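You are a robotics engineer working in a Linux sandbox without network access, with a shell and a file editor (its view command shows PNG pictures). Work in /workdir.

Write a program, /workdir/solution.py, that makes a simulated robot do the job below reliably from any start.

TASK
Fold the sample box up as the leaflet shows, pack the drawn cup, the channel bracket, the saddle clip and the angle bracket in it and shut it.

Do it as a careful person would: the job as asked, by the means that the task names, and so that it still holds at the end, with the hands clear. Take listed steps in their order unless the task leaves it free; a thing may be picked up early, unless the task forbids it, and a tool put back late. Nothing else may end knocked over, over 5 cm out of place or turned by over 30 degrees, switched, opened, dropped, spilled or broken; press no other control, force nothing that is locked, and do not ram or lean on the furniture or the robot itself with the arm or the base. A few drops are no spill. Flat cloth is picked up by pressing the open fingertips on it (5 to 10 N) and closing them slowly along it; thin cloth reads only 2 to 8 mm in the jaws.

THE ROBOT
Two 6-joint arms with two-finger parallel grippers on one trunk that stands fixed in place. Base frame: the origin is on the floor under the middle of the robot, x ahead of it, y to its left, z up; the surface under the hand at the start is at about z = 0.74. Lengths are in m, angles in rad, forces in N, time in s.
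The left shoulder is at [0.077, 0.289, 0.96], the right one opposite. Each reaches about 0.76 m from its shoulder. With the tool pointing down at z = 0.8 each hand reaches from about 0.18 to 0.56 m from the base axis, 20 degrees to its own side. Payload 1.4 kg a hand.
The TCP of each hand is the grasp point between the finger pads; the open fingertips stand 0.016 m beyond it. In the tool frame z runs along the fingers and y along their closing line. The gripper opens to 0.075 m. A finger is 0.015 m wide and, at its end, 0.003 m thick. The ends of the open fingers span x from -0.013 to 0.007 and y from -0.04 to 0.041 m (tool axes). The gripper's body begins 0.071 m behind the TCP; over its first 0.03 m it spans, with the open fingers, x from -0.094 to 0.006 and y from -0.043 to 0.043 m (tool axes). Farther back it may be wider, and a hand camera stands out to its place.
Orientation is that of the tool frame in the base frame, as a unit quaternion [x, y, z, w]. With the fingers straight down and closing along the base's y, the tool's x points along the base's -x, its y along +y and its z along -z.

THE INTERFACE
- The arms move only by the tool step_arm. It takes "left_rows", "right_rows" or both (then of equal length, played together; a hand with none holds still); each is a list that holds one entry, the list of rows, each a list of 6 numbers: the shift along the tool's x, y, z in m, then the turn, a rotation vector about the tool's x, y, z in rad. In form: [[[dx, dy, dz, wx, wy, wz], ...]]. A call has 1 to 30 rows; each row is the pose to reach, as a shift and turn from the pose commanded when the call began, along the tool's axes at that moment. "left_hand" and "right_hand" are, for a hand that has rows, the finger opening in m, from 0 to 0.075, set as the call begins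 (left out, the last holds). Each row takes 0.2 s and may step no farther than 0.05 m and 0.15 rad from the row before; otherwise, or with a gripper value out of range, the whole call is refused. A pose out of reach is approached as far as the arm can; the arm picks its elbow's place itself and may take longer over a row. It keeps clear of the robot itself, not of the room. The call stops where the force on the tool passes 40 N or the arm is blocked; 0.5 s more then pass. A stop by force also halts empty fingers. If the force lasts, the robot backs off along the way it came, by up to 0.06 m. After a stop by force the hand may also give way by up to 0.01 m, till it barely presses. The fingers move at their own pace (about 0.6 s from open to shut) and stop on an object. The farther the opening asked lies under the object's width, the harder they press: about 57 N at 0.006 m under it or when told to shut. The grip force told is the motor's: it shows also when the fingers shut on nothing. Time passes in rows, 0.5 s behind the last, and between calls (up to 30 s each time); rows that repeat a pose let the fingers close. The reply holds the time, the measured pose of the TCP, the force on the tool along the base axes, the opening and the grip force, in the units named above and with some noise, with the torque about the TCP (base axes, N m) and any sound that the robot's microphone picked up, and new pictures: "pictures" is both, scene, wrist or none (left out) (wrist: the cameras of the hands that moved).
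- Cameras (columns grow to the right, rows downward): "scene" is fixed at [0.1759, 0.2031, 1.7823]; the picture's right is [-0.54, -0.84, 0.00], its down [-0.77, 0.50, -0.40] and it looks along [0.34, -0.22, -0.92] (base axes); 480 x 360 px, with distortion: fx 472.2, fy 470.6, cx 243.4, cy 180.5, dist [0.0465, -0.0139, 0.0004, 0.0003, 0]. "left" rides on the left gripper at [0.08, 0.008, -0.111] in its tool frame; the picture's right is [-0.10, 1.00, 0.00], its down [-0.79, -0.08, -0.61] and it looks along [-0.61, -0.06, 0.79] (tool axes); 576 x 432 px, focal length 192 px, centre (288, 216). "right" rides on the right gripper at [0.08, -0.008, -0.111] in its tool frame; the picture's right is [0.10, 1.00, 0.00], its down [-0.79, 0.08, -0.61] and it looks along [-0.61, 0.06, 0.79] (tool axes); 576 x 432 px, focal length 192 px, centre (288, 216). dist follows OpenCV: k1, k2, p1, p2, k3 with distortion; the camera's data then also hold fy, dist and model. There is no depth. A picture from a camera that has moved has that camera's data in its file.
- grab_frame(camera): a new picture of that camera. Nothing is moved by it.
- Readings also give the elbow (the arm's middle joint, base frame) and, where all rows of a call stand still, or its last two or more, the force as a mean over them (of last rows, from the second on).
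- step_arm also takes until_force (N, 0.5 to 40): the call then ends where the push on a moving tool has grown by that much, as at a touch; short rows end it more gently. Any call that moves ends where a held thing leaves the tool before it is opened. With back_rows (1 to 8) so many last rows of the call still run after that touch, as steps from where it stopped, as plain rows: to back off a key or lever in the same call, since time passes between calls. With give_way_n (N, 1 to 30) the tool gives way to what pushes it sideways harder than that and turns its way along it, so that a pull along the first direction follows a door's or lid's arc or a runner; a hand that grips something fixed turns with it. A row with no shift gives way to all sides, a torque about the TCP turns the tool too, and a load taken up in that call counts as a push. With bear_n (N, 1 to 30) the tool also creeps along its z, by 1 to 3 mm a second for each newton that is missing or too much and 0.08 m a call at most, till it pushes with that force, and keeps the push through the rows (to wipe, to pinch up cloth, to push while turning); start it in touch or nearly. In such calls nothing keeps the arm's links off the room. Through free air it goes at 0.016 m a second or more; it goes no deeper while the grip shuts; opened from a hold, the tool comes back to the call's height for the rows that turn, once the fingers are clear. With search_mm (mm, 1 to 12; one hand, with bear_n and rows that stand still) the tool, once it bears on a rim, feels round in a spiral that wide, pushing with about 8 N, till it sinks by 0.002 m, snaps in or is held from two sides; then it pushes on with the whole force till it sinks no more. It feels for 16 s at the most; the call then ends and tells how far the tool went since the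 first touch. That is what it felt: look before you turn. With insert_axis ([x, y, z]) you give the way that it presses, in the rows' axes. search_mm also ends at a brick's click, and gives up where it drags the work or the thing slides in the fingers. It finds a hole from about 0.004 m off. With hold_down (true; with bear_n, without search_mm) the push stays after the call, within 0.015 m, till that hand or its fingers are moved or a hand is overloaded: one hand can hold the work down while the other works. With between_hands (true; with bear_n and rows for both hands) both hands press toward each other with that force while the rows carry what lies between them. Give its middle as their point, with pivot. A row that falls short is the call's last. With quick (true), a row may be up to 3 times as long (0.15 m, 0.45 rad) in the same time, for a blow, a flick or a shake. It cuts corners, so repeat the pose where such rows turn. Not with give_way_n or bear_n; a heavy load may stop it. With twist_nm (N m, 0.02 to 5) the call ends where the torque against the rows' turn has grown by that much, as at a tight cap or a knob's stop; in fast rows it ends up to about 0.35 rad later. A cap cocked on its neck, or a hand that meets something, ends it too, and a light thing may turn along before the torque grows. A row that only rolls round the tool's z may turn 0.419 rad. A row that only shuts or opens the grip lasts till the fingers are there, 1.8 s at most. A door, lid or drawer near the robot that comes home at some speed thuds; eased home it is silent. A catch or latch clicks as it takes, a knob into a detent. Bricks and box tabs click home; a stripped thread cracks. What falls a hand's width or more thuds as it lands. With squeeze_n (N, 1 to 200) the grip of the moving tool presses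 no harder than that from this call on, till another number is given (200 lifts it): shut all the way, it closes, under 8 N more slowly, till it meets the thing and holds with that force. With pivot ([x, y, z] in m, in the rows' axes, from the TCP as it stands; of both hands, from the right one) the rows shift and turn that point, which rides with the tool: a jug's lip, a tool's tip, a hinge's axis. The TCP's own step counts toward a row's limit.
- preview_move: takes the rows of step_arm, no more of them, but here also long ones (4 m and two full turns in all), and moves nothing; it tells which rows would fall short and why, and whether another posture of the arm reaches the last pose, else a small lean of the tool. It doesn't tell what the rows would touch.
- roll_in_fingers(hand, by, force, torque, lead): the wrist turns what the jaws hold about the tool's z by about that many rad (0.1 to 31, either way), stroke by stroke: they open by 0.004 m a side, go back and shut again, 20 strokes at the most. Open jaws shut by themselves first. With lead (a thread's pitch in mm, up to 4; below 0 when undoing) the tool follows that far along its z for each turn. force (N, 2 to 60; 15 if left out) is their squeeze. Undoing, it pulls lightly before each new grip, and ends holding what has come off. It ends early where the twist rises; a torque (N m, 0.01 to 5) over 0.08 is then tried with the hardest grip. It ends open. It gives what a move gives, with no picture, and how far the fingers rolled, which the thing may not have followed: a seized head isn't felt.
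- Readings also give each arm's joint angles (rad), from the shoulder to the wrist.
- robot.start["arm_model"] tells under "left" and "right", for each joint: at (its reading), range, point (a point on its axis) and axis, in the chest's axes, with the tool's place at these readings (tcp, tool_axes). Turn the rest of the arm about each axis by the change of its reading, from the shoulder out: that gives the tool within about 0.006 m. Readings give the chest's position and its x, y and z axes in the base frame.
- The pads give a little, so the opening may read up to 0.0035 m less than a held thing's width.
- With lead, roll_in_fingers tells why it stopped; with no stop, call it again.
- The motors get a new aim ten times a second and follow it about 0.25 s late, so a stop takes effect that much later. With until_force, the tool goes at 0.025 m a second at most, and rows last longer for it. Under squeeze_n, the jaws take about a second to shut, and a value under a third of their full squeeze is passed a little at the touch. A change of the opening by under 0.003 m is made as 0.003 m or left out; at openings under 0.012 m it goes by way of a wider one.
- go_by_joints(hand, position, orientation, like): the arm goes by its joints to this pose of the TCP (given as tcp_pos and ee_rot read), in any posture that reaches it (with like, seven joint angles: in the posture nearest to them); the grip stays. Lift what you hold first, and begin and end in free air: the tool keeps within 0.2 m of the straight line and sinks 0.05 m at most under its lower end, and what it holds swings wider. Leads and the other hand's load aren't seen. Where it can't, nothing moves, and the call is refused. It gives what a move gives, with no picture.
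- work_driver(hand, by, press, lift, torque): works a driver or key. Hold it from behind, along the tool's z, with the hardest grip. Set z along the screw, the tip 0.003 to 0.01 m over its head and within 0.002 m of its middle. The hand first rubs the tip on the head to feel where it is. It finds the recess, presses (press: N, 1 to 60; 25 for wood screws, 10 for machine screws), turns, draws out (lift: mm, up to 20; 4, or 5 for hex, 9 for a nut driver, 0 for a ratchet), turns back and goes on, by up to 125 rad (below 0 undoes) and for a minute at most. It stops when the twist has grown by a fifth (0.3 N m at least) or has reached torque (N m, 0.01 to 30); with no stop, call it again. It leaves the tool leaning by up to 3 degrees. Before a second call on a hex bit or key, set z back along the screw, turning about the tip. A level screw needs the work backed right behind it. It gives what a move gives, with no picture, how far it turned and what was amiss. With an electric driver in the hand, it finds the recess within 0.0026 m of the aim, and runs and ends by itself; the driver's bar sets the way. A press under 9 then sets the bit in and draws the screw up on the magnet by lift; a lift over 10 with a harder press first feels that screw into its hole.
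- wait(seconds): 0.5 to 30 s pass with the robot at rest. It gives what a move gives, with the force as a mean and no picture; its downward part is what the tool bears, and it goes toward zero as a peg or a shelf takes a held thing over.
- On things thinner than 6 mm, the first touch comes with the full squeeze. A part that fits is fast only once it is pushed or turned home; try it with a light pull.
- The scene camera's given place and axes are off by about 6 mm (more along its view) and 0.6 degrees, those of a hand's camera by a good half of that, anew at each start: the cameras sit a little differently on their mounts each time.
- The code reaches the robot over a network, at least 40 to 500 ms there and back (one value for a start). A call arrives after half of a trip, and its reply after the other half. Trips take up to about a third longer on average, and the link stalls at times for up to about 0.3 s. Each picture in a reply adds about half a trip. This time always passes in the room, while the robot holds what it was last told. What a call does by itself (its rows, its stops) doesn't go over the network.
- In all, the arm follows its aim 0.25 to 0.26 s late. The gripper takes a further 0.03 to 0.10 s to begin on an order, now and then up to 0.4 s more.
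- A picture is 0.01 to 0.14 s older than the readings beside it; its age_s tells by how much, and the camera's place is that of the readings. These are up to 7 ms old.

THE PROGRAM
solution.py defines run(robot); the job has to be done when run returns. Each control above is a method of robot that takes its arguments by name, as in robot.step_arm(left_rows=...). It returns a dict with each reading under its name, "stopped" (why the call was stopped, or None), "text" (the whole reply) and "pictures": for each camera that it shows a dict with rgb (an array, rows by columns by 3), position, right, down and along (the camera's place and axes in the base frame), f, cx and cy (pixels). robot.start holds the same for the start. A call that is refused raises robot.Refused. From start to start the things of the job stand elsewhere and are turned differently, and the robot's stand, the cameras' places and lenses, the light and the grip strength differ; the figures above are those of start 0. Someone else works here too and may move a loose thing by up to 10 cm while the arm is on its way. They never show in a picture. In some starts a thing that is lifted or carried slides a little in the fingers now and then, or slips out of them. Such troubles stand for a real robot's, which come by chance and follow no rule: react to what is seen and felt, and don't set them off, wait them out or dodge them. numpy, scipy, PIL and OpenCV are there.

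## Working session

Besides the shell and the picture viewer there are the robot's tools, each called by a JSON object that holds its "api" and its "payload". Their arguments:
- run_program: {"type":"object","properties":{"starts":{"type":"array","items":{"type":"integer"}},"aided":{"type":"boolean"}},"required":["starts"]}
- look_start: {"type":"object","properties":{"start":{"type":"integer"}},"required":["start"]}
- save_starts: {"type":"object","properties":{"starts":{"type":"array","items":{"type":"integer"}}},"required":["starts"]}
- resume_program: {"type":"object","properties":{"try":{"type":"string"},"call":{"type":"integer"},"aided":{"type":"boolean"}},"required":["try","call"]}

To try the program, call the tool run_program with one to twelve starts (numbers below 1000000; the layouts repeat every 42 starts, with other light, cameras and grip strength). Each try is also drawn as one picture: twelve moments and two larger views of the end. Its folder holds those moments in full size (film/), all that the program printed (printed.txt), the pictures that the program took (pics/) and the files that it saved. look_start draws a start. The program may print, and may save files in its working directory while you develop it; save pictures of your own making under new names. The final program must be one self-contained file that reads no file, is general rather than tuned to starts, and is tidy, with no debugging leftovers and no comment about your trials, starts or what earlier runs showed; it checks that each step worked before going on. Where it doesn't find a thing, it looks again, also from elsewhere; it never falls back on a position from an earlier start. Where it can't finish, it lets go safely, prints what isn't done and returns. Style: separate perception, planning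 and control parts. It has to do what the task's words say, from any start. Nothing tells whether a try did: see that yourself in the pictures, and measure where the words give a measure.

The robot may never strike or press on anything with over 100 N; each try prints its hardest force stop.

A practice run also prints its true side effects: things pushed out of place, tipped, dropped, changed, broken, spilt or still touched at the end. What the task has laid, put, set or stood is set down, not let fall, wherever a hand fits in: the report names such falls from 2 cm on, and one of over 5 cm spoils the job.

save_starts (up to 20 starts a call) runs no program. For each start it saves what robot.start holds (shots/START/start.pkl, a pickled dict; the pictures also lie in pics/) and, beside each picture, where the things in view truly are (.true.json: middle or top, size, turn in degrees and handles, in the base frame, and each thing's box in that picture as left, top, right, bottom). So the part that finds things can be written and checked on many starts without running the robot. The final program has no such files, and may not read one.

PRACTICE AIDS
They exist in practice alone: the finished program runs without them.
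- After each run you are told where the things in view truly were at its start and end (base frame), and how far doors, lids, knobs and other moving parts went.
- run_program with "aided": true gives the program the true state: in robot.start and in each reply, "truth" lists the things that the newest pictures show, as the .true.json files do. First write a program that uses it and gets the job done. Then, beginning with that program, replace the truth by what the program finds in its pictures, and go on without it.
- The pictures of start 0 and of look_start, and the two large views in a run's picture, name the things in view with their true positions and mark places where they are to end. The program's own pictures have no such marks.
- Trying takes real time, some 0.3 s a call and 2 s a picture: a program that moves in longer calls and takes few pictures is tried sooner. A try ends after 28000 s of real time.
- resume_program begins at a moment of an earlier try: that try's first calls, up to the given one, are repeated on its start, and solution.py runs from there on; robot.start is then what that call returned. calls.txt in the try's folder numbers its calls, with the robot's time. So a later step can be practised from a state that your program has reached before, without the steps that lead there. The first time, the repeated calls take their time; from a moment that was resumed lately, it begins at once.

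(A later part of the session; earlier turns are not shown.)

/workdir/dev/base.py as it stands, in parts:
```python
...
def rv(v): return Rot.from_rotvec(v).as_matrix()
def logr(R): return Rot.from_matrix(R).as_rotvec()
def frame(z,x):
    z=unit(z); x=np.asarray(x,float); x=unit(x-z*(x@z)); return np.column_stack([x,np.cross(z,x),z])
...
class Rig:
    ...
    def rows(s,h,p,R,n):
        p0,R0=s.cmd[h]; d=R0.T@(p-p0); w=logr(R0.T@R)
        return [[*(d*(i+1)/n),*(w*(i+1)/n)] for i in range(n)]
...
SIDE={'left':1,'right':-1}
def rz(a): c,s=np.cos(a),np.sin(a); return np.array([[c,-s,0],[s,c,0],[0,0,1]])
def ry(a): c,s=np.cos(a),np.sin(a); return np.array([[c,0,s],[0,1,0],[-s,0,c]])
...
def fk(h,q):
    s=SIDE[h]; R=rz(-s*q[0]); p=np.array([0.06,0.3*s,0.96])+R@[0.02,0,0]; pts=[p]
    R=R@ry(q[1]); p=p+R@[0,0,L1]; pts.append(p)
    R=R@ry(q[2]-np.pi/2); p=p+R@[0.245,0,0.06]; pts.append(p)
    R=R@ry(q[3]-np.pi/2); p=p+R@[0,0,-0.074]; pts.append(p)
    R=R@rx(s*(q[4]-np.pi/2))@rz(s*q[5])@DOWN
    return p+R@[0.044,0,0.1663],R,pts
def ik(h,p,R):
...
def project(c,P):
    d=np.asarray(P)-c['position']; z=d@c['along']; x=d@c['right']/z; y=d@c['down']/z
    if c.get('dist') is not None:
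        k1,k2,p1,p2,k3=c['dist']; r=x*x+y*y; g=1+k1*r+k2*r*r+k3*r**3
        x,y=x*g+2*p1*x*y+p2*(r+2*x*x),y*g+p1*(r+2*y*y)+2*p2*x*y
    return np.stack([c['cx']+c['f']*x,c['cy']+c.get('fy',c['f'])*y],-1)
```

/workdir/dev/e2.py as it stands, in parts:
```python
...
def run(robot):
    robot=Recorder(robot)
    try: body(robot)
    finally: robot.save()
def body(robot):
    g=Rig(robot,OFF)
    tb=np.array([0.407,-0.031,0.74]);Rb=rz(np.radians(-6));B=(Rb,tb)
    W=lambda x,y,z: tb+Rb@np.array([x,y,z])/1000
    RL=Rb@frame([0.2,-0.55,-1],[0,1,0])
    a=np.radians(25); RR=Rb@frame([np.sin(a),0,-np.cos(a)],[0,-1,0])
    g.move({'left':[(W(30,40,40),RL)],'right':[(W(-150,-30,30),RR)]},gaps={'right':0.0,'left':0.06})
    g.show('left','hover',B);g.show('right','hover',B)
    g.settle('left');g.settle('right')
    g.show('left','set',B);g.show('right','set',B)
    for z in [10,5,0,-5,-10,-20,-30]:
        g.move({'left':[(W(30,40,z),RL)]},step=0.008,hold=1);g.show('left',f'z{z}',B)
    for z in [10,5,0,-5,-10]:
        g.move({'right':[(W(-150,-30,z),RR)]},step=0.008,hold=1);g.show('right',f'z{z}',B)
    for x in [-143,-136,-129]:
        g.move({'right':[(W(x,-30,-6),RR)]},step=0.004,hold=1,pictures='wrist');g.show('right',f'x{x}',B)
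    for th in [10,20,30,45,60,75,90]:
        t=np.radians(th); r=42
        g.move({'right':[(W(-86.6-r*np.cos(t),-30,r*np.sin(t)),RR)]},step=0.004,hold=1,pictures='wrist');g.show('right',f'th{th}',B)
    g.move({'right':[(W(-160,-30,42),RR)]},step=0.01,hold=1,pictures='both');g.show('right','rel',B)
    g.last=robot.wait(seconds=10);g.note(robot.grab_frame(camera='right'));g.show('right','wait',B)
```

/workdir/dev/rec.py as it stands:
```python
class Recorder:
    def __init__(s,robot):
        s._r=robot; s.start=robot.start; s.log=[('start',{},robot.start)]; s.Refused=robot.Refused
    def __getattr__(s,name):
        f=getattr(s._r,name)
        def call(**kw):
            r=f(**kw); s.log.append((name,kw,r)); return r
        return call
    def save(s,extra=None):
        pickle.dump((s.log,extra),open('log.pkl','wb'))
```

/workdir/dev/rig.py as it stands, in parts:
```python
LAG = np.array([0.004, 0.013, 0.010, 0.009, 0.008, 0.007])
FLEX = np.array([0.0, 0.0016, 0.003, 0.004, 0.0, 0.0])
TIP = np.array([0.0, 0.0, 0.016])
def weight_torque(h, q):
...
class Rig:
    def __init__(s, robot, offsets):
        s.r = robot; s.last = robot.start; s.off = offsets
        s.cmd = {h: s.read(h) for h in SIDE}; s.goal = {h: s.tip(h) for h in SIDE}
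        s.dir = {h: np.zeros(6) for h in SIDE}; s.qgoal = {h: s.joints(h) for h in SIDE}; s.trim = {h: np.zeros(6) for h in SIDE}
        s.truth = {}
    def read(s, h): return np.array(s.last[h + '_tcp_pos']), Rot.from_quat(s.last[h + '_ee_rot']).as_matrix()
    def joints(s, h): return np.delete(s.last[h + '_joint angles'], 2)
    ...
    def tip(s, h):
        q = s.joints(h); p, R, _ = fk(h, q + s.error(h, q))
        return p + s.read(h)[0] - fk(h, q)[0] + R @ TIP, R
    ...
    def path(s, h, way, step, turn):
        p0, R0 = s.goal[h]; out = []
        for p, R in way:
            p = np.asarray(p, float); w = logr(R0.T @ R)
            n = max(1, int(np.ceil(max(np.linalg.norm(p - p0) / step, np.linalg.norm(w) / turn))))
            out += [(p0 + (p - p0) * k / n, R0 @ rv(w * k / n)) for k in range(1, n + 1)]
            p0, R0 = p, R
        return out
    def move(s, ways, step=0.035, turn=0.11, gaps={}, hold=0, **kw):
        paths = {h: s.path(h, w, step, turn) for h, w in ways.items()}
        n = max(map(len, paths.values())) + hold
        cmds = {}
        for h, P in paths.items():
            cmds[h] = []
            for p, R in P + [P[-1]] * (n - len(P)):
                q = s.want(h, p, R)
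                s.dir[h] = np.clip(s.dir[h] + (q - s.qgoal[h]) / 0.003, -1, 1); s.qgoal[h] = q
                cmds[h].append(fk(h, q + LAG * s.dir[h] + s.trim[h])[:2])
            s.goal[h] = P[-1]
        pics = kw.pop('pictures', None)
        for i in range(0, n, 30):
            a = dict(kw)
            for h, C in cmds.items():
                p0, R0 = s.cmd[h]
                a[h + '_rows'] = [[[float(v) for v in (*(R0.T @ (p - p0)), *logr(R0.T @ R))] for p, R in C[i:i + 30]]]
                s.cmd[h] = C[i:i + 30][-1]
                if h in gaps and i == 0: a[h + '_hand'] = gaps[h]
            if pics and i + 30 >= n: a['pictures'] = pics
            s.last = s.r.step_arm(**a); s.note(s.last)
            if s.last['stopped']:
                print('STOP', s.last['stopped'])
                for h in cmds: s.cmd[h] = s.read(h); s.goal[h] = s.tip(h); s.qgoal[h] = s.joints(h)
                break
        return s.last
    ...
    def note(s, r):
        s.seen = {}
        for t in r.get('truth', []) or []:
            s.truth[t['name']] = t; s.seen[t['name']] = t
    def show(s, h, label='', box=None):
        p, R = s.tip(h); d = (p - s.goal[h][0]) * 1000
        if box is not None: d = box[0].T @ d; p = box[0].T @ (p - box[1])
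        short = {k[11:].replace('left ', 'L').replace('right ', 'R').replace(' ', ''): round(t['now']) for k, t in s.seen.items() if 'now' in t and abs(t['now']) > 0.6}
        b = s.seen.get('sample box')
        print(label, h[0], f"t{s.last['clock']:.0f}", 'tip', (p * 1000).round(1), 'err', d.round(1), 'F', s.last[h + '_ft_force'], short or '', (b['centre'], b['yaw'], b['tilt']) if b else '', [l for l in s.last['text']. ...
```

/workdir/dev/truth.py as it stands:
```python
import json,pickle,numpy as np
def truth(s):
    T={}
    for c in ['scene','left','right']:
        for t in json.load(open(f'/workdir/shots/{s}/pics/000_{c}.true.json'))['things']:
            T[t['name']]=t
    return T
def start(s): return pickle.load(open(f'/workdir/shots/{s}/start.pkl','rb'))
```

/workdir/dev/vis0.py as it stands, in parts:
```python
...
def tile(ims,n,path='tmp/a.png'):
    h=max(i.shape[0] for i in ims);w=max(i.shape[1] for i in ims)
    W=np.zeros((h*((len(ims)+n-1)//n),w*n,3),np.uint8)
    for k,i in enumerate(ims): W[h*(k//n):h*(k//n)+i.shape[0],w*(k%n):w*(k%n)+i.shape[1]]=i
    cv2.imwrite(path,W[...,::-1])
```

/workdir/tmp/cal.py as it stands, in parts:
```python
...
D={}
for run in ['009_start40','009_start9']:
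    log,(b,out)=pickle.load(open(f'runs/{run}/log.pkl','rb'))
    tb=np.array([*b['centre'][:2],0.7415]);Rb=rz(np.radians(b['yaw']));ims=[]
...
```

{"api": "run_program", "payload": {"starts": [40], "aided": true}}

```text
start 40: the program ran to its end; ended at 43 s after 27 calls; force stops 0; side effects: none; picture: runs/010_start40/film.png
truly, at the start (base frame, m): sample box middle [0.407, -0.031, 0.741], turned -6.0 degrees; drawn cup middle [0.383, -0.358, 0.749], turned 87.0 degrees; sample box inside top [0.407, -0.029, 0.743], turned -6.0 degrees; channel bracket middle [0.32, -0.323, 0.749], turned 113.0 degrees; saddle clip middle [0.374, 0.359, 0.749], turned -81.0 degrees; angle bracket middle [0.492, 0.403, 0.749], turned 139.0 degrees; sample box left front ear middle [0.284, -0.126, 0.741], turned to -0.0 degrees (shut 90.0, open 0.0); sample box front wall middle [0.395, -0.137, 0.741], turned to -0.0 degrees (shut 90.0, open 0.0); sample box left side middle [0.295, -0.019, 0.741], turned to 0.0 degrees (shut 90.0, open 0.0); sample box wall top middle [0.392, -0.166, 0.741], turned to -0.0 degrees (shut 90.0, open 0.0); sample box inner wall middle [0.389, -0.194, 0.741], turned to -0.0 degrees (shut 90.0, open 0.0); sample box left back ear middle [0.307, 0.087, 0.741], turned to 0.0 degrees (shut 90.0, open 0.0); sample box left lid wing middle [0.328, 0.191, 0.741], turned to 0.0 degrees (shut 90.0, open 0.0); sample box right front ear middle [0.507, -0.149, 0.741], turned to -0.0 degrees (shut 90.0, open 0.0); sample box back wall middle [0.418, 0.076, 0.741], turned to -0.0 degrees (shut 90.0, open 0.0); sample box right side middle [0.518, -0.042, 0.741], turned to 0.0 degrees (shut 90.0, open 0.0)
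truly, at the end (base frame, m): sample box middle [0.407, -0.031, 0.741], turned -6.0 degrees; drawn cup middle [0.383, -0.358, 0.749], turned 87.0 degrees; sample box inside top [0.407, -0.029, 0.743], turned -6.0 degrees; channel bracket middle [0.32, -0.323, 0.749], turned 113.0 degrees; saddle clip middle [0.374, 0.359, 0.749], turned -81.0 degrees; angle bracket middle [0.492, 0.403, 0.749], turned 139.0 degrees; sample box left back ear middle [0.307, 0.087, 0.741], turned to 0.0 degrees (shut 90.0, open 0.0); sample box left side middle [0.295, -0.019, 0.741], turned to 0.0 degrees (shut 90.0, open 0.0); sample box left lid wing middle [0.328, 0.191, 0.741], turned to 0.0 degrees (shut 90.0, open 0.0); sample box back wall middle [0.418, 0.076, 0.741], turned to -0.0 degrees (shut 90.0, open 0.0); sample box left front ear middle [0.284, -0.126, 0.741], turned to -0.0 degrees (shut 90.0, open 0.0); sample box lid middle [0.429, 0.177, 0.741], turned to 0.0 degrees (shut 90.0, open 0.0); sample box front wall middle [0.395, -0.137, 0.741], turned to -0.0 degrees (shut 90.0, open 0.0); sample box wall top middle [0.392, -0.166, 0.741], turned to -0.0 degrees (shut 90.0, open 0.0); sample box inner wall middle [0.389, -0.194, 0.741], turned to -0.0 degrees (shut 90.0, open 0.0); sample box right back ear middle [0.529, 0.064, 0.741], turned to 0.0 degrees (shut 90.0, open 0.0)
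truly, parts that move: sample box left front ear turns from 90 (shut) to 0 (open) degrees: -0 at the start, -0 to -0 on the way, -0 at the end; sample box front wall turns from 90 (shut) to 0 (open) degrees: -0 at the start, -0 to -0 on the way, -0 at the end; sample box left side turns from 90 (shut) to 0 (open) degrees: 0 at the start, 0 to 0 on the way, 0 at the end; sample box wall top turns from 90 (shut) to 0 (open) degrees: -0 at the start, -0 to -0 on the way, -0 at the end; sample box inner wall turns from 90 (shut) to 0 (open) degrees: -0 at the start, -0 to -0 on the way, -0 at the end; sample box left back ear turns from 90 (shut) to 0 (open) degrees: 0 at the start, 0 to 0 on the way, 0 at the end; sample box left lid wing turns from 90 (shut) to 0 (open) degrees: 0 at the start, 0 to 0 on the way, 0 at the end; sample box right front ear turns from 90 (shut) to 0 (open) degrees: -0 at the start, -0 to -0 on the way, -0 at the end
F [2.9, 0.0, -0.8]  ([0.407, -0.031, 0.741], -6.0, 0) 
z-5 l t8 tip [-120.7   94.   136.9] err [-150.7   54.   141.9] F [2.0, -0.5, 0.5]  ([0.407, -0.031, 0.741], -6.0, 0) 
z-10 l t9 tip [-122.5   93.1  133.2] err [-152.5   53.1  143.2] F [1.6, -1.0, 0.9]  ([0.407, -0.031, 0.741], -6.0, 0) 
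z-20 l t10 tip [-128.    92.3  123.6] err [-158.    52.3  143.6] F [1.3, -1.1, -0.1]  ([0.407, -0.031, 0.741], -6.0, 0) 
z-30 l t11 tip [-132.1   91.2  115.9] err [-162.1   51.2  145.9] F [1.4, -1.4, 0.3]  ([0.407, -0.031, 0.741], -6.0, 0) 
z10 r t12 tip [-97.7 -76.3 147.3] err [ 52.3 -46.3 137.3] F [-1.2, -1.1, 1.3]  ([0.407, -0.031, 0.741], -6.0, 0) 
z5 r t13 tip [-97.5 -76.2 146.9] err [ 52.5 -46.2 141.9] F [-0.3, -0.6, 1.1]  ([0.407, -0.031, 0.741], -6.0, 0) 
z0 r t14 tip [-97.6 -76.3 146.8] err [ 52.4 -46.3 146.8] F [-0.9, -0.9, 1.2]  ([0.407, -0.031, 0.741], -6.0, 0) 
z-5 r t15 tip [-97.6 -76.3 146.8] err [ 52.4 -46.3 151.8] F [1.0, -1.2, 1.3]  ([0.407, -0.031, 0.741], -6.0, 0) 
z-10 r t15 tip [-97.5 -76.1 146.6] err [ 52.5 -46.1 156.6] F [-0.6, -0.5, 1.3]  ([0.407, -0.031, 0.741], -6.0, 0) 
x-143 r t17 tip [-90.2 -84.3 147.5] err [ 52.8 -54.3 153.5] F [-0.2, 0.8, 0.2]  ([0.407, -0.031, 0.741], -6.0, 0) 
x-136 r t18 tip [-85.  -86.4 145.2] err [ 51.  -56.4 151.2] F [1.0, 1.4, 0.4]  ([0.407, -0.031, 0.741], -6.0, 0) 
x-129 r t19 tip [-83.8 -93.4 137.9] err [ 45.2 -63.4 143.9] F [1.1, 1.2, -1.1]  ([0.407, -0.031, 0.741], -6.0, 0) 
th10 r t21 tip [-80.2 -99.9 153.8] err [ 47.8 -69.9 146.5] F [-0.2, 0.7, -1.5]  ([0.407, -0.031, 0.741], -6.0, 0) 
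th20 r t22 tip [ -78.7 -103.4  160. ] err [ 47.4 -73.4 145.7] F [-0.8, -0.4, -1.1]  ([0.407, -0.031, 0.741], -6.0, 0) 
th30 r t24 tip [ -75.4 -108.5  166. ] err [ 47.6 -78.5 145. ] F [-0.9, 0.2, -0.8]  ([0.407, -0.031, 0.741], -6.0, 0) 
th45 r t25 tip [ -72.1 -116.4  173.4] err [ 44.2 -86.4 143.7] F [0.2, 0.7, -1.6]  ([0.407, -0.031, 0.741], -6.0, 0) 
th60 r t27 tip [ -67.1 -125.4  177.3] err [ 40.5 -95.4 140.9] F [0.6, 0.5, -0.3]  ([0.407, -0.031, 0.741], -6.0, 0) 
th75 r t28 tip [ -60.  -135.4  180.9] err [  37.5 -105.4  140.3] F [-0.1, 1.2, 0.2]  ([0.407, -0.031, 0.741], -6.0, 0) 
th90 r t30 tip [ -58.8 -142.7  176.3] err [  27.8 -112.7  134.3] F [2.5, 1.5, 2.1]  ([0.407, -0.031, 0.741], -6.0, 0) 
rel r t32 tip [-99.8 -83.9 201.1] err [ 60.2 -53.9 159.1] F [-1.3, -2.9, -2.4]  ([0.407, -0.031, 0.741], -6.0, 0) 
wait r t43 tip [-99.5 -83.4 201.4] err [ 60.5 -53.4 159.4] F [-1.1, -1.6, 0.0]  ([0.407, -0.031, 0.741], -6.0, 0)
```

```bash
cd /workdir; head -5 runs/010_start40/printed.txt; python3 -c "
import pickle
log,_=pickle.load(open('runs/010_start40/log.pkl','rb'))
print(len(log[1][1]['left_rows'][0]));print(log[1][2]['text'])"
```

```text
STOP stopped in row 4 (left hand): the arm was blocked (arm near the other arm); the commanded pose is now the measured one
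hover l t1 tip [-135.4   96.1  207.6] err [0. 0. 0.] F [0.0, 0.0, -1.2]  ([0.407, -0.031, 0.741], -6.0, 0) 
hover r t1 tip [-94.6 -82.3 161.4] err [0. 0. 0.] F [0.2, -0.7, -0.7]  ([0.407, -0.031, 0.741], -6.0, 0) 
set l t1 tip [-135.4   96.1  207.6] err [0. 0. 0.] F [0.0, 0.0, -1.2]  ([0.407, -0.031, 0.741], -6.0, 0) 
set r t1 tip [-94.6 -82.3 161.4] err [0. 0. 0.] F [0.2, -0.7, -0.7]  ([0.407, -0.031, 0.741], -6.0, 0) 
17
clock: 1.4
left_tcp_pos: [0.2795, 0.082, 0.9645]
left_ee_rot: [0.117, 0.993, -0.018, 0.029]
left_ft_force: [0.0, 0.0, -1.2]
left_torque: [-0.02, -0.02, -0.04]
left_finger_gap: 0.0601
left_grasp_force: 0.0
left_joint angles: [0.717, 0.227, 0.0, 1.625, 1.222, 1.574, 0.483]
left_elbow: [0.1201, 0.2478, 1.217]
left hand out of reach, approached as far as the arm can: row 4 (row 4: the arm would meet the other arm; short by 0.009 m and 0.052 rad)
right_tcp_pos: [0.3032, -0.1014, 0.9199]
right_ee_rot: [-0.119, 0.992, -0.031, 0.021]
right_ft_force: [0.2, -0.7, -0.7]
right_torque: [-0.02, 0.01, 0.05]
right_finger_gap: 0.0
right_grasp_force: 39.3
right_joint angles: [0.667, 0.332, 0.0, 1.672, 1.136, 1.644, 0.428]
right_elbow: [0.1431, -0.235, 1.2101]
right hand out of reach, approached as far as the arm can: row 4 (row 4: the arm would meet the other arm; short by 0.008 m and 0.052 rad)
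left joints allow a turn about the tool's z of: [0.698, -1.571]
right joints allow a turn about the tool's z of: [1.571, -0.349]
the left forearm leant on something, up to 5 N
chest position: [-0.0001, 0.0001, 0.9601]
chest axes: [[1.0, 0.0, 0.0], [0.0, 1.0, 0.0], [0.0, 0.0, 1.0]]
stops so far: 1
stopped in row 4 (left hand): the arm was blocked (arm near the other arm); the commanded pose is now the measured one
```

```bash
cd /workdir; cat > dev/body.py <<'E'
def _line(a, b, n, r): return [(*p, r) for p in np.linspace(a, b, n)]
def hand_balls(gap):
    """Spheres (x, y, z, radius) that cover the gripper and its camera, in the tool frame with the fingertips as origin."""
    B = _line((-0.044, 0, -0.182), (-0.044, 0, -0.11), 4, 0.032)
    B += _line((-0.005, 0, -0.138), (0.065, 0, -0.135), 5, 0.01) + [(0.09, 0, -0.133, 0.024)]
    B += [(x, y, -0.09, 0.018) for x in (-0.08, -0.056, -0.032, -0.008) for y in (-0.03, 0, 0.03)]
    for s in (-1, 1):
        y = lambda d: s * (gap / 2 + d)
        B += [(-0.002, y(0.0015), -0.002, 0.0025), (0.003, y(0.0015), -0.002, 0.0025), (0.002, y(0.002), -0.01, 0.004), (-0.007, y(0.002), -0.01, 0.004),
              (0.0, y(0.003), -0.02, 0.006), (-0.013, y(0.003), -0.02, 0.006), (-0.002, y(0.006), -0.035, 0.008), (-0.015, y(0.006), -0.035, 0.008), (-0.026, y(0.004), -0.035, 0.007),
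              (-0.004, y(0.009), -0.052, 0.011), (-0.023, y(0.009), -0.052, 0.011), (-0.042, y(0.007), -0.052, 0.009),
              (-0.007, y(0.014), -0.071, 0.015), (-0.032, y(0.014), -0.071, 0.015), (-0.057, y(0.012), -0.071, 0.013), (-0.08, y(0.01), -0.076, 0.012)]
    return np.array(B)
def arm_balls(h, q, gap):
    """Spheres that cover a whole arm, in the base frame: forearm, wrist, then the hand."""
    p, R, (shoulder, elbow, wrist, cross) = fk(h, q)
    Rf = rz(-SIDE[h] * q[0]) @ ry(q[1] + q[2] - np.pi / 2); Rw = Rf @ ry(q[3] - np.pi / 2)
    B = _line(shoulder, elbow, 5, 0.045) + _line(elbow + Rf @ [0.02, 0, 0.06], wrist, 7, 0.04)
    B += _line(wrist + Rw @ [0, -0.012, 0], wrist + Rw @ [0, 0.012, 0], 2, 0.04) + _line(wrist + Rw @ [0.045, 0, -0.03], cross + Rw @ [0.062, 0, 0], 3, 0.036)
    H = hand_balls(gap); H[:, :3] = p + (H[:, :3] + TIP) @ R.T
    return np.vstack([B, H])
def balls_apart(A, B):
    return (np.linalg.norm(A[:, None, :3] - B[None, :, :3], axis=2) - A[:, None, 3] - B[None, :, 3]).min()
E
cat > tmp/k.py <<'E'
for f in ['base','model','vis0','rig','body','truth']: exec(open(f'dev/{f}.py').read())
ims=[]
for s in [21,27,31,10]:
    d=start(s);c=d['pictures']['scene'];im=cv2.resize((255*(c['rgb']/255)**.6).astype('uint8'),None,fx=1.75,fy=1.75,interpolation=cv2.INTER_CUBIC)
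    for h in SIDE:
        B=arm_balls(h,np.delete(d[h+'_joint angles'],2),0.075)
        for b,uv in zip(B,project(c,B[:,:3])*1.75):
            cv2.circle(im,tuple(int(v) for v in uv),int(b[3]*c['f']*1.75/((b[:3]-c['position'])@c['along'])),(255,0,0),1)
    for z,col in ((0.893,(0,255,0)),):
        P=np.array([[0.14,-.42,z],[0.14,.42,z],[-.06,.42,z],[-.06,-.42,z]]);cv2.polylines(im,[(project(c,P)*1.75).astype(np.int32)],True,col)
    ims.append(im)
tile(ims,2)
log,_=pickle.load(open('runs/010_start40/log.pkl','rb'));r=log[1][2]
print(balls_apart(*[arm_balls(h,np.delete(r[h+'_joint angles'],2),r[h+'_finger_gap']) for h in SIDE]))
E
python3 tmp/k.py
```

```text
0.02075728845339926
```

View /workdir/tmp/a.png

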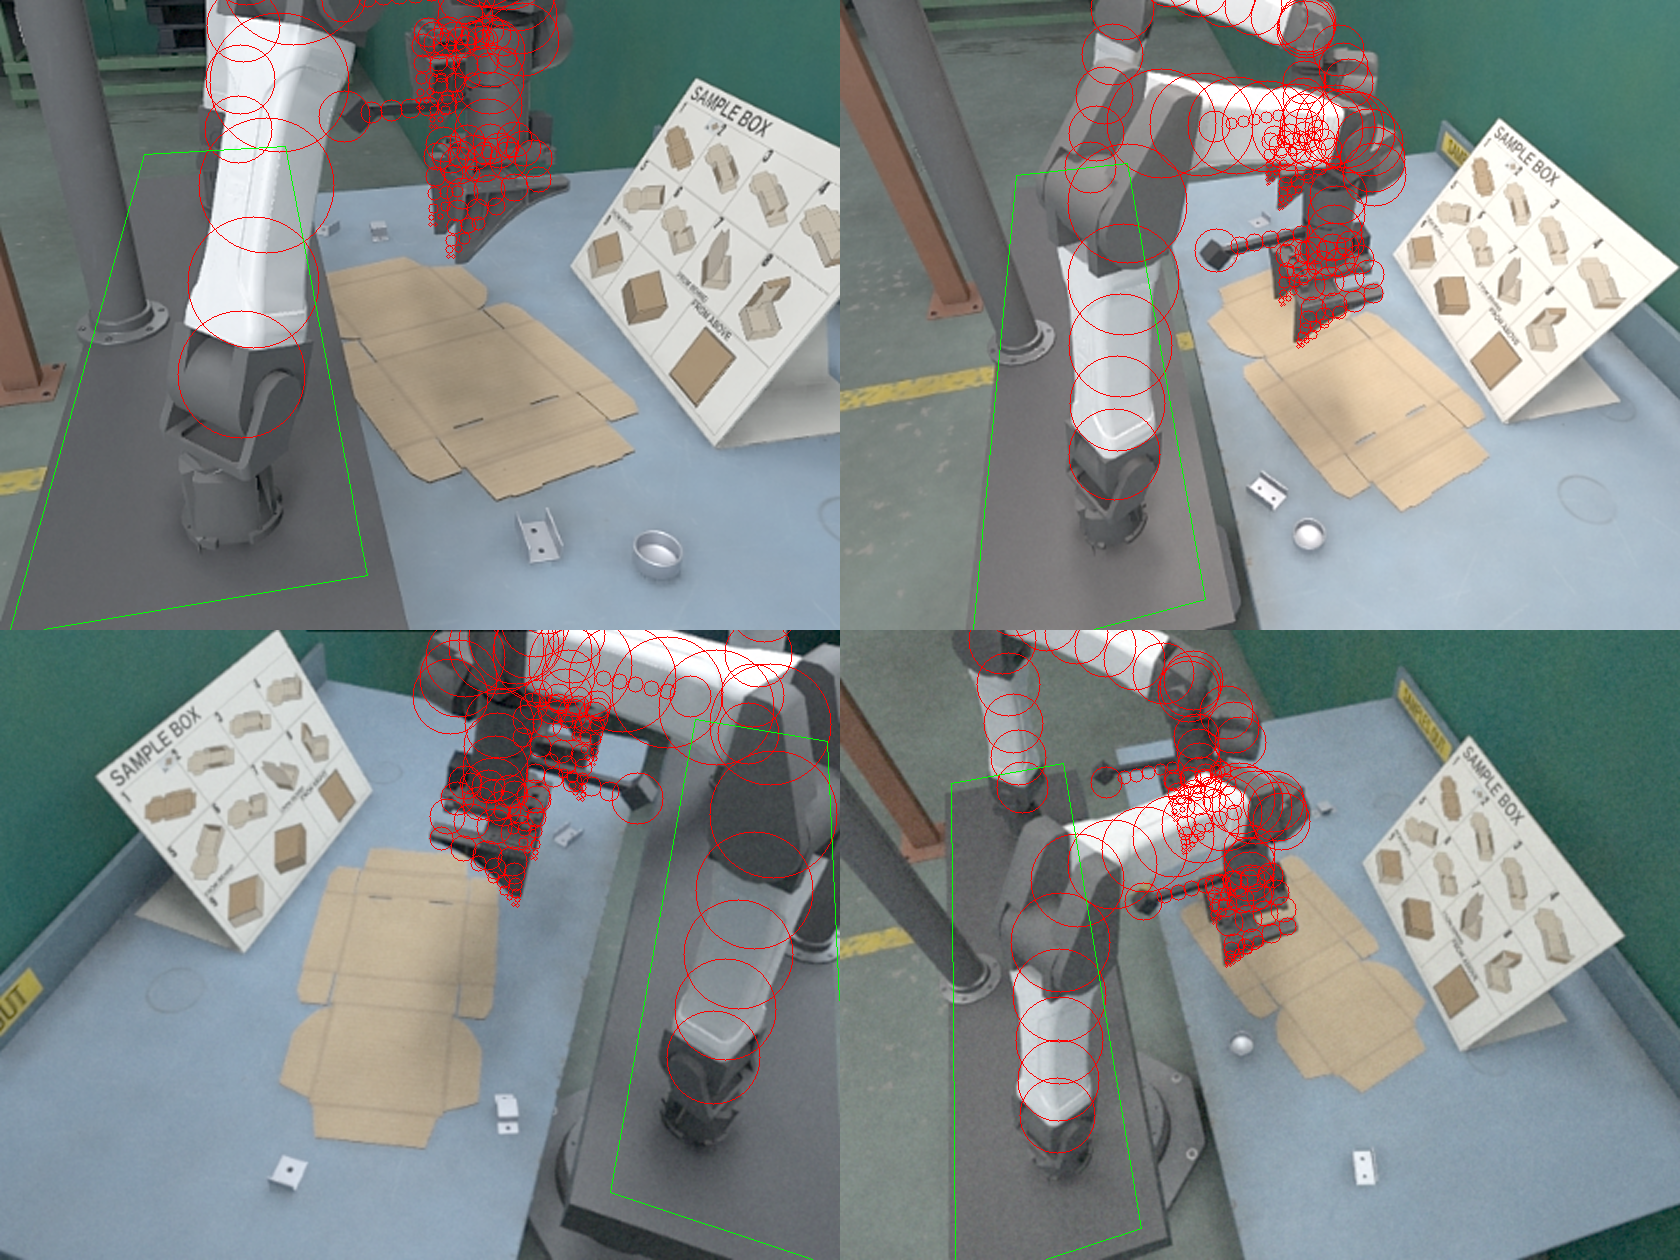

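```bash
cd /workdir; python3 - <<'E'
s=open('dev/rig.py').read()
s=s.replace("        cmds = {}\n        for h, P","        cmds = {}; qs = {h: [s.qgoal[h]] * n for h in SIDE}\n        for h, P")
s=s.replace("            cmds[h] = []\n","            cmds[h] = []; qs[h] = []\n").replace("s.qgoal[h] = q\n","s.qgoal[h] = q; qs[h].append(q)\n")
s=s.replace("        pics = kw.pop","""        s.gap.update(gaps)
        BB = [[arm_balls(h, qs[h][i], s.gap[h]) for h in SIDE] for i in range(n)]
        d = [balls_apart(*b) for b in BB]; sh = min(shelf_gap(x[6:]) for b in BB for x in b)
        if min(d) < 0.03 or sh < 0.02: print('!! near', np.argmin(d), n, round(min(d), 3), 'shelf', round(sh, 3))
        pics = kw.pop""")
s=s.replace("        s.truth = {}\n","        s.truth = {}; s.gap = {h: s.last[h + '_finger_gap'] for h in SIDE}; s.note(s.last)\n")
s=s.replace("                break\n        return","                if 'near' in s.last['stopped'] or 'reach' in s.last['stopped']: raise SystemError('stopped')\n                break\n        return")
s=s.replace("        s.seen = {}\n","        s.seen = {}\n        for l in r['text'].split('\\n'):\n            if ':' not in l or 'reach' in l or 'sound' in l or 'hear' in l: print('   >', l[:150])\n")
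s=s.replace(", (b['centre'], b['yaw'], b['tilt']) if b else '', [l for l in s.last['text'].split('\\n') if 'sound' in l or 'hear' in l] or '')",", bs if bs != getattr(s, 'bs', None) else ''); s.bs = bs")
s=s.replace("        print(label, h[0]","        bs = (*b['centre'], b['yaw'], b['tilt']) if b else ''\n        print(label, h[0]")
open('dev/rig.py','w').write(s)
s=open('dev/body.py').read()
s+='''def shelf_gap(B):
    d = np.maximum(np.abs(B[:, :3] - [0.03, 0, 0.868]) - [0.13, 0.48, 0.025], 0)
    return (np.linalg.norm(d, axis=1) - B[:, 3]).min()
'''
open('dev/body.py','w').write(s)
s=open('dev/e2.py').read()
s=s.replace("    g.move({'left':[(W(30,40,40),RL)],'right':[(W(-150,-30,30),RR)]},gaps={'right':0.0,'left':0.06})","    g.move({'right':[(W(-100,-200,120),RR)]},gaps={'right':0.0})\n    g.move({'left':[(W(30,40,40),RL)]},gaps={'left':0.06})\n    g.move({'right':[(W(-150,-30,30),RR)]})")
s=s.replace("frame([0.2,-0.55,-1]","frame([0.3,-0.8,-1]")
open('dev/e2.py','w').write(s)
E
cat > dev/dry.py <<'E'
"""Kinematic stand-in for the robot: checks reach and clearance of a script."""
import sys
exec(open('solution.py').read()); exec(open('dev/truth.py').read())
class Fake:
    class Refused(Exception): pass
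    def __init__(s,n):
        s.start=start(n); s.start['truth']=list(truth(n).values()); s.r=dict(s.start); s.r['text']='a: b'
    def step_arm(s,**k):
        r=dict(s.r)
        for h in SIDE:
            if h+'_rows' in k:
                p=np.array(r[h+'_tcp_pos']);R=Rot.from_quat(r[h+'_ee_rot']).as_matrix();rows=np.array(k[h+'_rows'][0]);d=rows[-1]
                prev=np.vstack([np.zeros(6),rows[:-1]])
                assert np.linalg.norm(rows[:,:3]-prev[:,:3],axis=1).max()<=0.05
                p=p+R@d[:3];R=R@rv(d[3:]);r[h+'_tcp_pos']=p;r[h+'_ee_rot']=Rot.from_matrix(R).as_quat();r[h+'_joint angles']=np.insert(ik(h,p,R)[0],2,0)
                if h+'_hand' in k: r[h+'_finger_gap']=k[h+'_hand']
        s.r=r;return r
    def wait(s,**k): return s.r
    def grab_frame(s,**k): return s.r
import os; os.chdir('tmp'); F=Fake(int(sys.argv[1])); os.chdir('..'); 
Rig.show=lambda s,h,label='',box=None: print(label,end=' ')
os.chdir('tmp'); run(F)
E
cat dev/base.py dev/rec.py dev/body.py dev/rig.py dev/e2.py > solution.py; python3 dev/dry.py 40
```

```text
!! near 3 6 0.075 shelf 0.007
hover hover !! near 0 1 0.086 shelf 0.007
!! near 0 1 0.086 shelf 0.007
!! near 0 1 0.086 shelf 0.007
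!! near 0 1 0.086 shelf 0.007
!! near 0 1 0.086 shelf 0.007
!! near 0 1 0.086 shelf 0.007
set set !! near 3 5 0.079 shelf 0.007
z10 !! near 0 2 0.078 shelf 0.007
z5 !! near 0 2 0.077 shelf 0.007
z0 !! near 0 2 0.076 shelf 0.007
z-5 !! near 0 2 0.076 shelf 0.007
z-10 !! near 1 3 0.075 shelf 0.007
z-20 !! near 0 3 0.075 shelf 0.007
z-30 !! near 0 4 0.075 shelf 0.007
z10 !! near 0 2 0.076 shelf 0.004
z5 !! near 0 2 0.077 shelf 0.002
z0 !! near 0 2 0.078 shelf 0.001
z-5 !! near 0 2 0.079 shelf 0.001
z-10 !! near 2 4 0.071 shelf 0.003
x-143 !! near 1 3 0.064 shelf 0.011
x-136 !! near 1 3 0.057 shelf 0.018
x-129 th10 th20 th30 th45 th60 !! near 2 4 0.024 shelf 0.054
th75 !! near 2 4 0.016 shelf 0.064
th90 !! near 0 9 0.023 shelf -0.001
rel wait 
```

```bash
cd /workdir; sed -i 's/W(30,40,/W(20,70,/g; s/a=np.radians(25)/a=np.radians(18)/; s/W(-160,-30,42)/W(-140,-30,60)/' dev/e2.py; cat dev/base.py dev/rec.py dev/body.py dev/rig.py dev/e2.py > solution.py; python3 dev/dry.py 40
```

```text
hover hover set set z10 z5 z0 z-5 z-10 z-20 z-30 z10 z5 z0 z-5 z-10 x-143 x-136 x-129 th10 th20 th30 th45 !! near 2 4 0.029 shelf 0.059
th60 !! near 2 4 0.024 shelf 0.069
th75 !! near 2 4 0.021 shelf 0.079
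th90 !! near 0 7 0.025 shelf 0.035
rel wait 
```

{"api": "run_program", "payload": {"starts": [40], "aided": true}}

```text
start 40: the program ran to its end; ended at 50 s after 28 calls; force stops 0; side effects: sample box is still touched; picture: runs/011_start40/film.png
truly, at the start (base frame, m): sample box middle [0.407, -0.031, 0.741], turned -6.0 degrees; drawn cup middle [0.383, -0.358, 0.749], turned 87.0 degrees; sample box inside top [0.407, -0.029, 0.743], turned -6.0 degrees; channel bracket middle [0.32, -0.323, 0.749], turned 113.0 degrees; saddle clip middle [0.374, 0.359, 0.749], turned -81.0 degrees; angle bracket middle [0.492, 0.403, 0.749], turned 139.0 degrees; sample box left front ear middle [0.284, -0.126, 0.741], turned to -0.0 degrees (shut 90.0, open 0.0); sample box front wall middle [0.395, -0.137, 0.741], turned to -0.0 degrees (shut 90.0, open 0.0); sample box left side middle [0.295, -0.019, 0.741], turned to 0.0 degrees (shut 90.0, open 0.0); sample box wall top middle [0.392, -0.166, 0.741], turned to -0.0 degrees (shut 90.0, open 0.0); sample box inner wall middle [0.389, -0.194, 0.741], turned to -0.0 degrees (shut 90.0, open 0.0); sample box left back ear middle [0.307, 0.087, 0.741], turned to 0.0 degrees (shut 90.0, open 0.0); sample box left lid wing middle [0.328, 0.191, 0.741], turned to 0.0 degrees (shut 90.0, open 0.0); sample box right front ear middle [0.507, -0.149, 0.741], turned to -0.0 degrees (shut 90.0, open 0.0); sample box back wall middle [0.418, 0.076, 0.741], turned to -0.0 degrees (shut 90.0, open 0.0); sample box right side middle [0.518, -0.042, 0.741], turned to 0.0 degrees (shut 90.0, open 0.0)
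truly, at the end (base frame, m): sample box middle [0.415, -0.042, 0.741], turned -6.0 degrees; drawn cup middle [0.383, -0.358, 0.749], turned 87.0 degrees; sample box inside top [0.416, -0.04, 0.743], turned -6.0 degrees; channel bracket middle [0.32, -0.323, 0.749], turned 113.0 degrees; saddle clip middle [0.374, 0.359, 0.749], turned -81.0 degrees; angle bracket middle [0.492, 0.403, 0.749], turned 139.0 degrees; sample box back wall middle [0.427, 0.064, 0.741], turned to 0.1 degrees (shut 90.0, open 0.0); sample box right back ear middle [0.539, 0.051, 0.742], turned to 0.1 degrees (shut 90.0, open 0.0); sample box left side middle [0.304, -0.03, 0.742], turned to 0.1 degrees (shut 90.0, open 0.0); sample box right side middle [0.527, -0.055, 0.742], turned to 0.1 degrees (shut 90.0, open 0.0); sample box left front ear middle [0.292, -0.137, 0.742], turned to -0.0 degrees (shut 90.0, open 0.0); sample box lid middle [0.439, 0.166, 0.742], turned to -0.1 degrees (shut 90.0, open 0.0); sample box left back ear middle [0.316, 0.076, 0.742], turned to 0.1 degrees (shut 90.0, open 0.0); sample box right lid wing middle [0.54, 0.158, 0.742], turned to 0.0 degrees (shut 90.0, open 0.0); sample box front wall middle [0.403, -0.149, 0.742], turned to 0.0 degrees (shut 90.0, open 0.0); sample box right front ear middle [0.515, -0.161, 0.742], turned to -0.0 degrees (shut 90.0, open 0.0)
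truly, parts that move: sample box left front ear turns from 90 (shut) to 0 (open) degrees: -0 at the start, -0 to -0 on the way, -0 at the end; sample box front wall turns from 90 (shut) to 0 (open) degrees: -0 at the start, -0 to -0 on the way, 0 at the end; sample box left side turns from 90 (shut) to 0 (open) degrees: 0 at the start, 0 to 0.1 on the way, 0.1 at the end; sample box wall top turns from 90 (shut) to 0 (open) degrees: -0 at the start, -0 to -0 on the way, -0 at the end; sample box inner wall turns from 90 (shut) to 0 (open) degrees: -0 at the start, -0 to -0 on the way, -0 at the end; sample box left back ear turns from 90 (shut) to 0 (open) degrees: 0 at the start, 0 to 0.1 on the way, 0.1 at the end; sample box left lid wing turns from 90 (shut) to 0 (open) degrees: 0 at the start, 0 to 0 on the way, 0 at the end; sample box right front ear turns from 90 (shut) to 0 (open) degrees: -0 at the start, -0 to -0 on the way, -0 at the end
4  0.6 -0.1] F [-3.1, 1.2, 0.9]  (0.407, -0.031, 0.741, -6.0, 0)
hover r t9 tip [-150.6  -29.8   30.4] err [-0.6  0.2  0.4] F [-1.3, -3.2, 0.6]  
set l t9 tip [19.6 70.6 39.9] err [-0.4  0.6 -0.1] F [-3.1, 1.2, 0.9]  
set r t9 tip [-150.6  -29.8   30.4] err [-0.6  0.2  0.4] F [-1.3, -3.2, 0.6]  
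z10 l t11 tip [19.8 69.8 15.1] err [-0.2 -0.2  5.1] F [-2.1, 0.0, 2.5]  (0.407, -0.032, 0.741, -6.0, 0)
z5 l t12 tip [20.8 68.3 14.9] err [ 0.8 -1.7  9.9] F [-1.6, 2.3, 6.8]  (0.408, -0.033, 0.741, -6.0, 0)
z0 l t13 tip [21.9 66.2 14.6] err [ 1.9 -3.8 14.6] F [-4.3, 4.2, 11.3]  (0.41, -0.034, 0.741, -6.0, 0)
z-5 l t14 tip [24.  63.8 14.6] err [ 4.  -6.2 19.6] F [-3.8, 4.4, 12.9]  (0.411, -0.037, 0.741, -6.0, 0)
z-10 l t15 tip [25.7 61.8 14.3] err [ 5.7 -8.2 24.3] F [-4.9, 4.4, 14.4]  (0.413, -0.039, 0.741, -6.0, 0)
z-20 l t16 tip [45.4 51.4 16.6] err [ 25.4 -18.6  36.6] F [-1.4, 0.8, 8.7]  (0.415, -0.042, 0.741, -6.0, 0)
z-30 l t17 tip [53.8 47.1 17.1] err [ 33.8 -22.9  47.1] F [-2.8, 2.0, 12.1]  
z10 r t18 tip [-151.1  -29.8    9.3] err [-1.1  0.2 -0.7] F [0.0, 0.4, 1.1]  
z5 r t20 tip [-151.5  -30.6    3.5] err [-1.5 -0.6 -1.5] F [-0.6, 0.1, 1.3]  
z0 r t21 tip [-150.9  -31.1    2.3] err [-0.9 -1.1  2.3] F [-1.3, -0.8, 4.8]  
z-5 r t22 tip [-150.7  -31.3    2. ] err [-0.7 -1.3  7. ] F [-1.3, -0.2, 7.4]  
z-10 r t23 tip [-150.3  -31.6    1.9] err [-0.3 -1.6 11.9] F [-2.8, -0.5, 10.6]  
x-143 r t24 tip [-141.7  -30.1    3.4] err [ 1.3 -0.1  9.4] F [-2.3, -2.8, 2.6]  
x-136 r t25 tip [-141.1  -30.1    1.7] err [-5.1 -0.1  7.7] F [-4.9, -2.6, 7.7]  
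x-129 r t27 tip [-140.6  -29.9    1.8] err [-11.6   0.1   7.8] F [-7.0, 0.3, 9.1]  
th10 r t28 tip [-132.5  -30.7    5.5] err [-4.5 -0.7 -1.8] F [-0.5, -0.3, -1.0]  
th20 r t30 tip [-129.4  -29.2   12.2] err [-3.3  0.8 -2.1] F [0.0, 0.2, -1.3]  
th30 r t31 tip [-125.8  -29.    19.2] err [-2.8  1.  -1.8] F [-0.2, 0.2, -2.4]  
th45 r t32 tip [-118.5  -28.4   29. ] err [-2.2  1.6 -0.7] F [0.5, 2.2, 0.0]  
!! near 2 4 0.029 shelf 0.059
th60 r t34 tip [-110.3  -29.7   34.9] err [-2.7  0.3 -1.5] F [-0.6, -0.4, -1.1]  
!! near 2 4 0.024 shelf 0.069
th75 r t35 tip [-99.7 -30.3  38.6] err [-2.2 -0.3 -2. ] F [-0.6, -0.3, -0.9]  
!! near 2 4 0.021 shelf 0.079
th90 r t37 tip [-87.4 -31.3  41.5] err [-0.8 -1.3 -0.5] F [-1.3, -2.0, 1.0]  
!! near 0 7 0.025 shelf 0.035
rel r t39 tip [-141.8  -31.2   60.3] err [-1.8 -1.2  0.3] F [0.4, 1.7, -0.5]  
   > taken
wait r t49 tip [-142.2  -31.6   60.3] err [-2.2 -1.6  0.3] F [1.9, 1.8, -0.7]
```

```bash
cd /workdir; cat >> dev/base.py <<'E'
def jac(h,q,point=np.zeros(3)):
    p,R,_=fk(h,q); J=np.zeros((6,6))
    for j in range(6):
        p2,R2,_=fk(h,q+1e-5*np.eye(6)[j]); J[:3,j]=(p2+R2@point-p-R@point)/1e-5; J[3:,j]=logr(R2@R.T)/1e-5
    return J
E
cat > tmp/fr.py <<'E'
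exec(open('dev/base.py').read())
E_=[];T_=[]
for run in ['009_start40','009_start9']:
    log,(b,out)=pickle.load(open(f'runs/{run}/log.pkl','rb'))
    for h,p,R,r in out:
        qc=ik(h,p,R)[0];qm=np.delete(r[h+'_joint angles'],2)
        E_.append(qm-qc);T_.append(jac(h,qm).T@np.r_[r[h+'_mean force'],r[h+'_torque']])
def rep(E_,T_):
  E_=np.array(E_);T_=np.array(T_)
  for j in range(6):
    k=(E_[:,j]@T_[:,j])/(E_[:,j]@E_[:,j]);print(j,k.round(1),np.corrcoef(E_[:,j],T_[:,j])[0,1].round(2),T_[:,j].std().round(3))
rep(E_,T_)
log,_=pickle.load(open('runs/011_start40/log.pkl','rb'))
cmd={h:(np.array(log[0][2][h+'_tcp_pos']),Rot.from_quat(log[0][2][h+'_ee_rot']).as_matrix()) for h in SIDE}
for i,(n,k,r) in enumerate(log[1:]):
    for h in SIDE:
        if h+'_rows' in k:
            d=np.array(k[h+'_rows'][0][-1]);p,R=cmd[h];cmd[h]=(p+R@d[:3],R@rv(d[3:]))
            qm=np.delete(r[h+'_joint angles'],2);e=qm-ik(h,*cmd[h])[0];t=jac(h,qm).T@np.r_[r[h+'_ft_force'],r[h+'_torque']]
            if 2<i<18: print(h[0],(e*1000).round(),t.round(2),(t/e).round())
E
python3 tmp/fr.py
```

```text
0 15.2 0.2 0.329
1 -12.9 -0.35 0.328
2 60.4 0.77 0.818
3 -30.8 -0.38 0.574
4 -1.2 -0.09 0.106
5 3.7 0.27 0.105
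l [  2. -29.  -3.  12.   3.   9.] [ 0.53 -0.53  0.26  0.32 -0.31  0.15] [ 242.   18.  -89.   27. -123.   16.]
l [  1. -40.  -4.  15.  -7.   9.] [-0.43 -2.17 -0.57  0.07 -0.16  0.11] [-364.   55.  132.    5.   22.   12.]
l [ -3. -48.  -5.  14. -25.  11.] [-0.37 -3.42 -0.4   0.33 -0.49  0.18] [131.  72.  76.  24.  19.  16.]
l [ -5. -57.  -6.  10. -35.  11.] [-0.59 -4.1  -0.9   0.15 -0.48  0.19] [123.  72. 151.  14.  14.  18.]
l [ -6. -65.  -6.   8. -47.  13.] [-0.29 -4.56 -0.9   0.18 -0.69  0.22] [ 51.  70. 145.  22.  14.  17.]
l [ -6. -58. -21. -73. -58.  16.] [ 0.09 -3.45 -1.64 -0.6  -0.62  0.11] [-16.  60.  77.   8.  11.   7.]
l [ -6. -71. -20. -92. -63.  16.] [ 0.02 -4.71 -1.93 -0.74 -0.77  0.11] [-3. 67. 99.  8. 12.  7.]
r [ -2. -15.  -5.   2. -11.  -4.] [ 0.11 -0.37 -0.29 -0.03  0.02 -0.04] [-52.  24.  53. -14.  -2.  11.]
r [ -2. -14.  -1.  -2. -11.  -4.] [ 0.2  -0.3  -0.07  0.12 -0.09 -0.02] [-99.  22.  50. -51.   8.   6.]
r [ -2. -27.   0.   9.  -9.  -4.] [ 0.17 -1.16 -0.17  0.38  0.11  0.01] [ -83.   43. -973.   42.  -13.   -4.]
r [ -0. -39.  -2.  25.  -4.  -4.] [ 0.3  -1.98 -0.72  0.35  0.2  -0.04] [-8733.    51.   370.    14.   -51.    10.]
r [ -0. -52.  -4.  42.   1.  -4.] [ 0.63 -2.71 -0.77  0.65  0.18 -0.03] [-18319.     52.    209.     15.    167.      7.]
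r [  2. -15.   7.  19.   2.   6.] [-0.    0.    1.17  0.93  0.05  0.07] [ -1.  -0. 164.  49.  29.  11.]
r [ 19. -32.   4.  35.   3.  15.] [ 0.73 -1.44  0.72  1.15 -0.04  0.12] [ 39.  44. 172.  32. -14.   8.]
r [ 27. -37.   2.  54.  -9.  21.] [ 1.81 -2.24 -0.18  0.78 -0.53  0.26] [ 68.  60. -90.  14.  57.  13.]
```

```bash
cd /workdir; python3 - <<'E'
s=open('dev/rig.py').read()
s=s.replace("TIP = np","KP = np.array([80.0, 80, 80, 10, 10, 10])\nTIP = np")
s=s.replace("s.goal = {h: s.tip(h) for h in SIDE}","s.goal = {h: (*s.tip(h), np.zeros(3)) for h in SIDE}")
s=s.replace("""        p0, R0 = s.goal[h]; out = []
        for p, R in way:
            p = np.asarray(p, float); w = logr(R0.T @ R)
            n = max(1, int(np.ceil(max(np.linalg.norm(p - p0) / step, np.linalg.norm(w) / turn))))
            out += [(p0 + (p - p0) * k / n, R0 @ rv(w * k / n)) for k in range(1, n + 1)]
            p0, R0 = p, R
""","""        p0, R0, F0 = s.goal[h]; out = []
        for p, R, *F in way:
            p = np.asarray(p, float); w = logr(R0.T @ R); F = np.asarray(F[0], float) if F else np.zeros(3)
            n = max(1, int(np.ceil(max(np.linalg.norm(p - p0) / step, np.linalg.norm(w) / turn, np.linalg.norm(F - F0) / 3) - 1e-6)))
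            out += [(p0 + (p - p0) * k / n, R0 @ rv(w * k / n), F0 + (F - F0) * k / n) for k in range(1, n + 1)]
            p0, R0, F0 = p, R, F
""")
s=s.replace("for p, R in P + [P[-1]]","for p, R, F in P + [P[-1]]").replace("cmds[h].append(fk(h, q + LAG * s.dir[h] + s.trim[h])[:2])","cmds[h].append(fk(h, q + LAG * s.dir[h] + s.trim[h] + (jac(h, q, TIP)[:3].T @ F / KP if F.any() else 0))[:2])")
s=s.replace("s.goal[h] = s.tip(h);","s.goal[h] = (*s.tip(h), np.zeros(3));")
s=s.replace("if ':' not in l or","if (':' not in l and l != 'taken') or")
s=s.replace("print('!! near', np.argmin(d)","DRY and print('!! near', np.argmin(d)").replace("LAG =","DRY = False\nLAG =",1)
open('dev/rig.py','w').write(s)
E
sed -i 's/^Rig.show=/DRY=True\nRig.show=/' dev/dry.py
cat > dev/exp.py <<'E'
OFF={'right':np.array([28,-30,16,-34,47,-23])/1000,'left':np.array([10,-19,-5,-22,19,24])/1000}
def run(robot):
    robot=Recorder(robot)
    try: body(robot)
    finally: robot.save()
class Box:
    def __init__(s,g): s.g=g; s.update()
    def update(s):
        b=s.g.truth['sample box']; s.t=np.array([*b['centre'][:2],0.74]); s.R=rz(np.radians(b['yaw'])); s.B=(s.R,s.t)
    def W(s,x,y,z): return s.t+s.R@np.array([x,y,z])/1000
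    def V(s,x,y,z): return s.R@np.array([x,y,z],float)
    def O(s,z,x): return s.R@frame(z,x)
    def L(s,p): return s.R.T@(p-s.t)*1000
E
cat > dev/e2.py <<'E'
def body(robot):
    g=Rig(robot,OFF); b=Box(g); W,V,O=b.W,b.V,b.O
    RL=O([0.35,-0.7,-1],[-1,0,0])
    a=np.radians(18); RR=O([np.sin(a),0,-np.cos(a)],[0,-1,0])
    g.move({'right':[(W(-100,-200,120),RR)]},gaps={'right':0.0})
    g.move({'left':[(W(20,70,30),RL)]},gaps={'left':0.0})
    g.move({'left':[(W(20,70,4),RL),(W(20,70,4),RL,[0,0,-12])]},step=0.008,hold=1,pictures='wrist');g.show('left','hold',b.B);b.update()
    g.move({'right':[(W(-150,-40,20),RR)]})
    g.move({'right':[(W(-150,-40,2),RR),(W(-150,-40,2),RR,[0,0,-3])]},step=0.008,hold=1);g.show('right','touch',b.B)
    z0=b.L(g.tip('right')[0])[2]
    for x in [-143,-136,-129]:
        g.move({'right':[(W(x,-40,z0),RR)]},step=0.004,hold=1,pictures='wrist');g.show('right',f'x{x}',b.B)
    for th in [10,20,30,45,60,75,90]:
        t=np.radians(th); r=42
        g.move({'right':[(W(-86.6-r*np.cos(t),-40,z0+r*np.sin(t)),RR)]},step=0.004,hold=1,pictures='wrist');g.show('right',f'th{th}',b.B)
    g.move({'right':[(W(-140,-40,60),RR)]},step=0.01,hold=1,pictures='both');g.show('right','rel',b.B)
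    g.last=robot.wait(seconds=10);g.note(robot.grab_frame(camera='right'));g.show('right','wait',b.B)
E
cat > mk.sh <<'E'
cd /workdir; cat dev/base.py dev/rec.py dev/body.py dev/rig.py dev/exp.py dev/$1.py > solution.py; python3 dev/dry.py ${2:-40}
E
sh mk.sh e2
```

```text
hold touch x-143 x-136 x-129 th10 th20 th30 th45 th60 th75 th90 rel wait 
```

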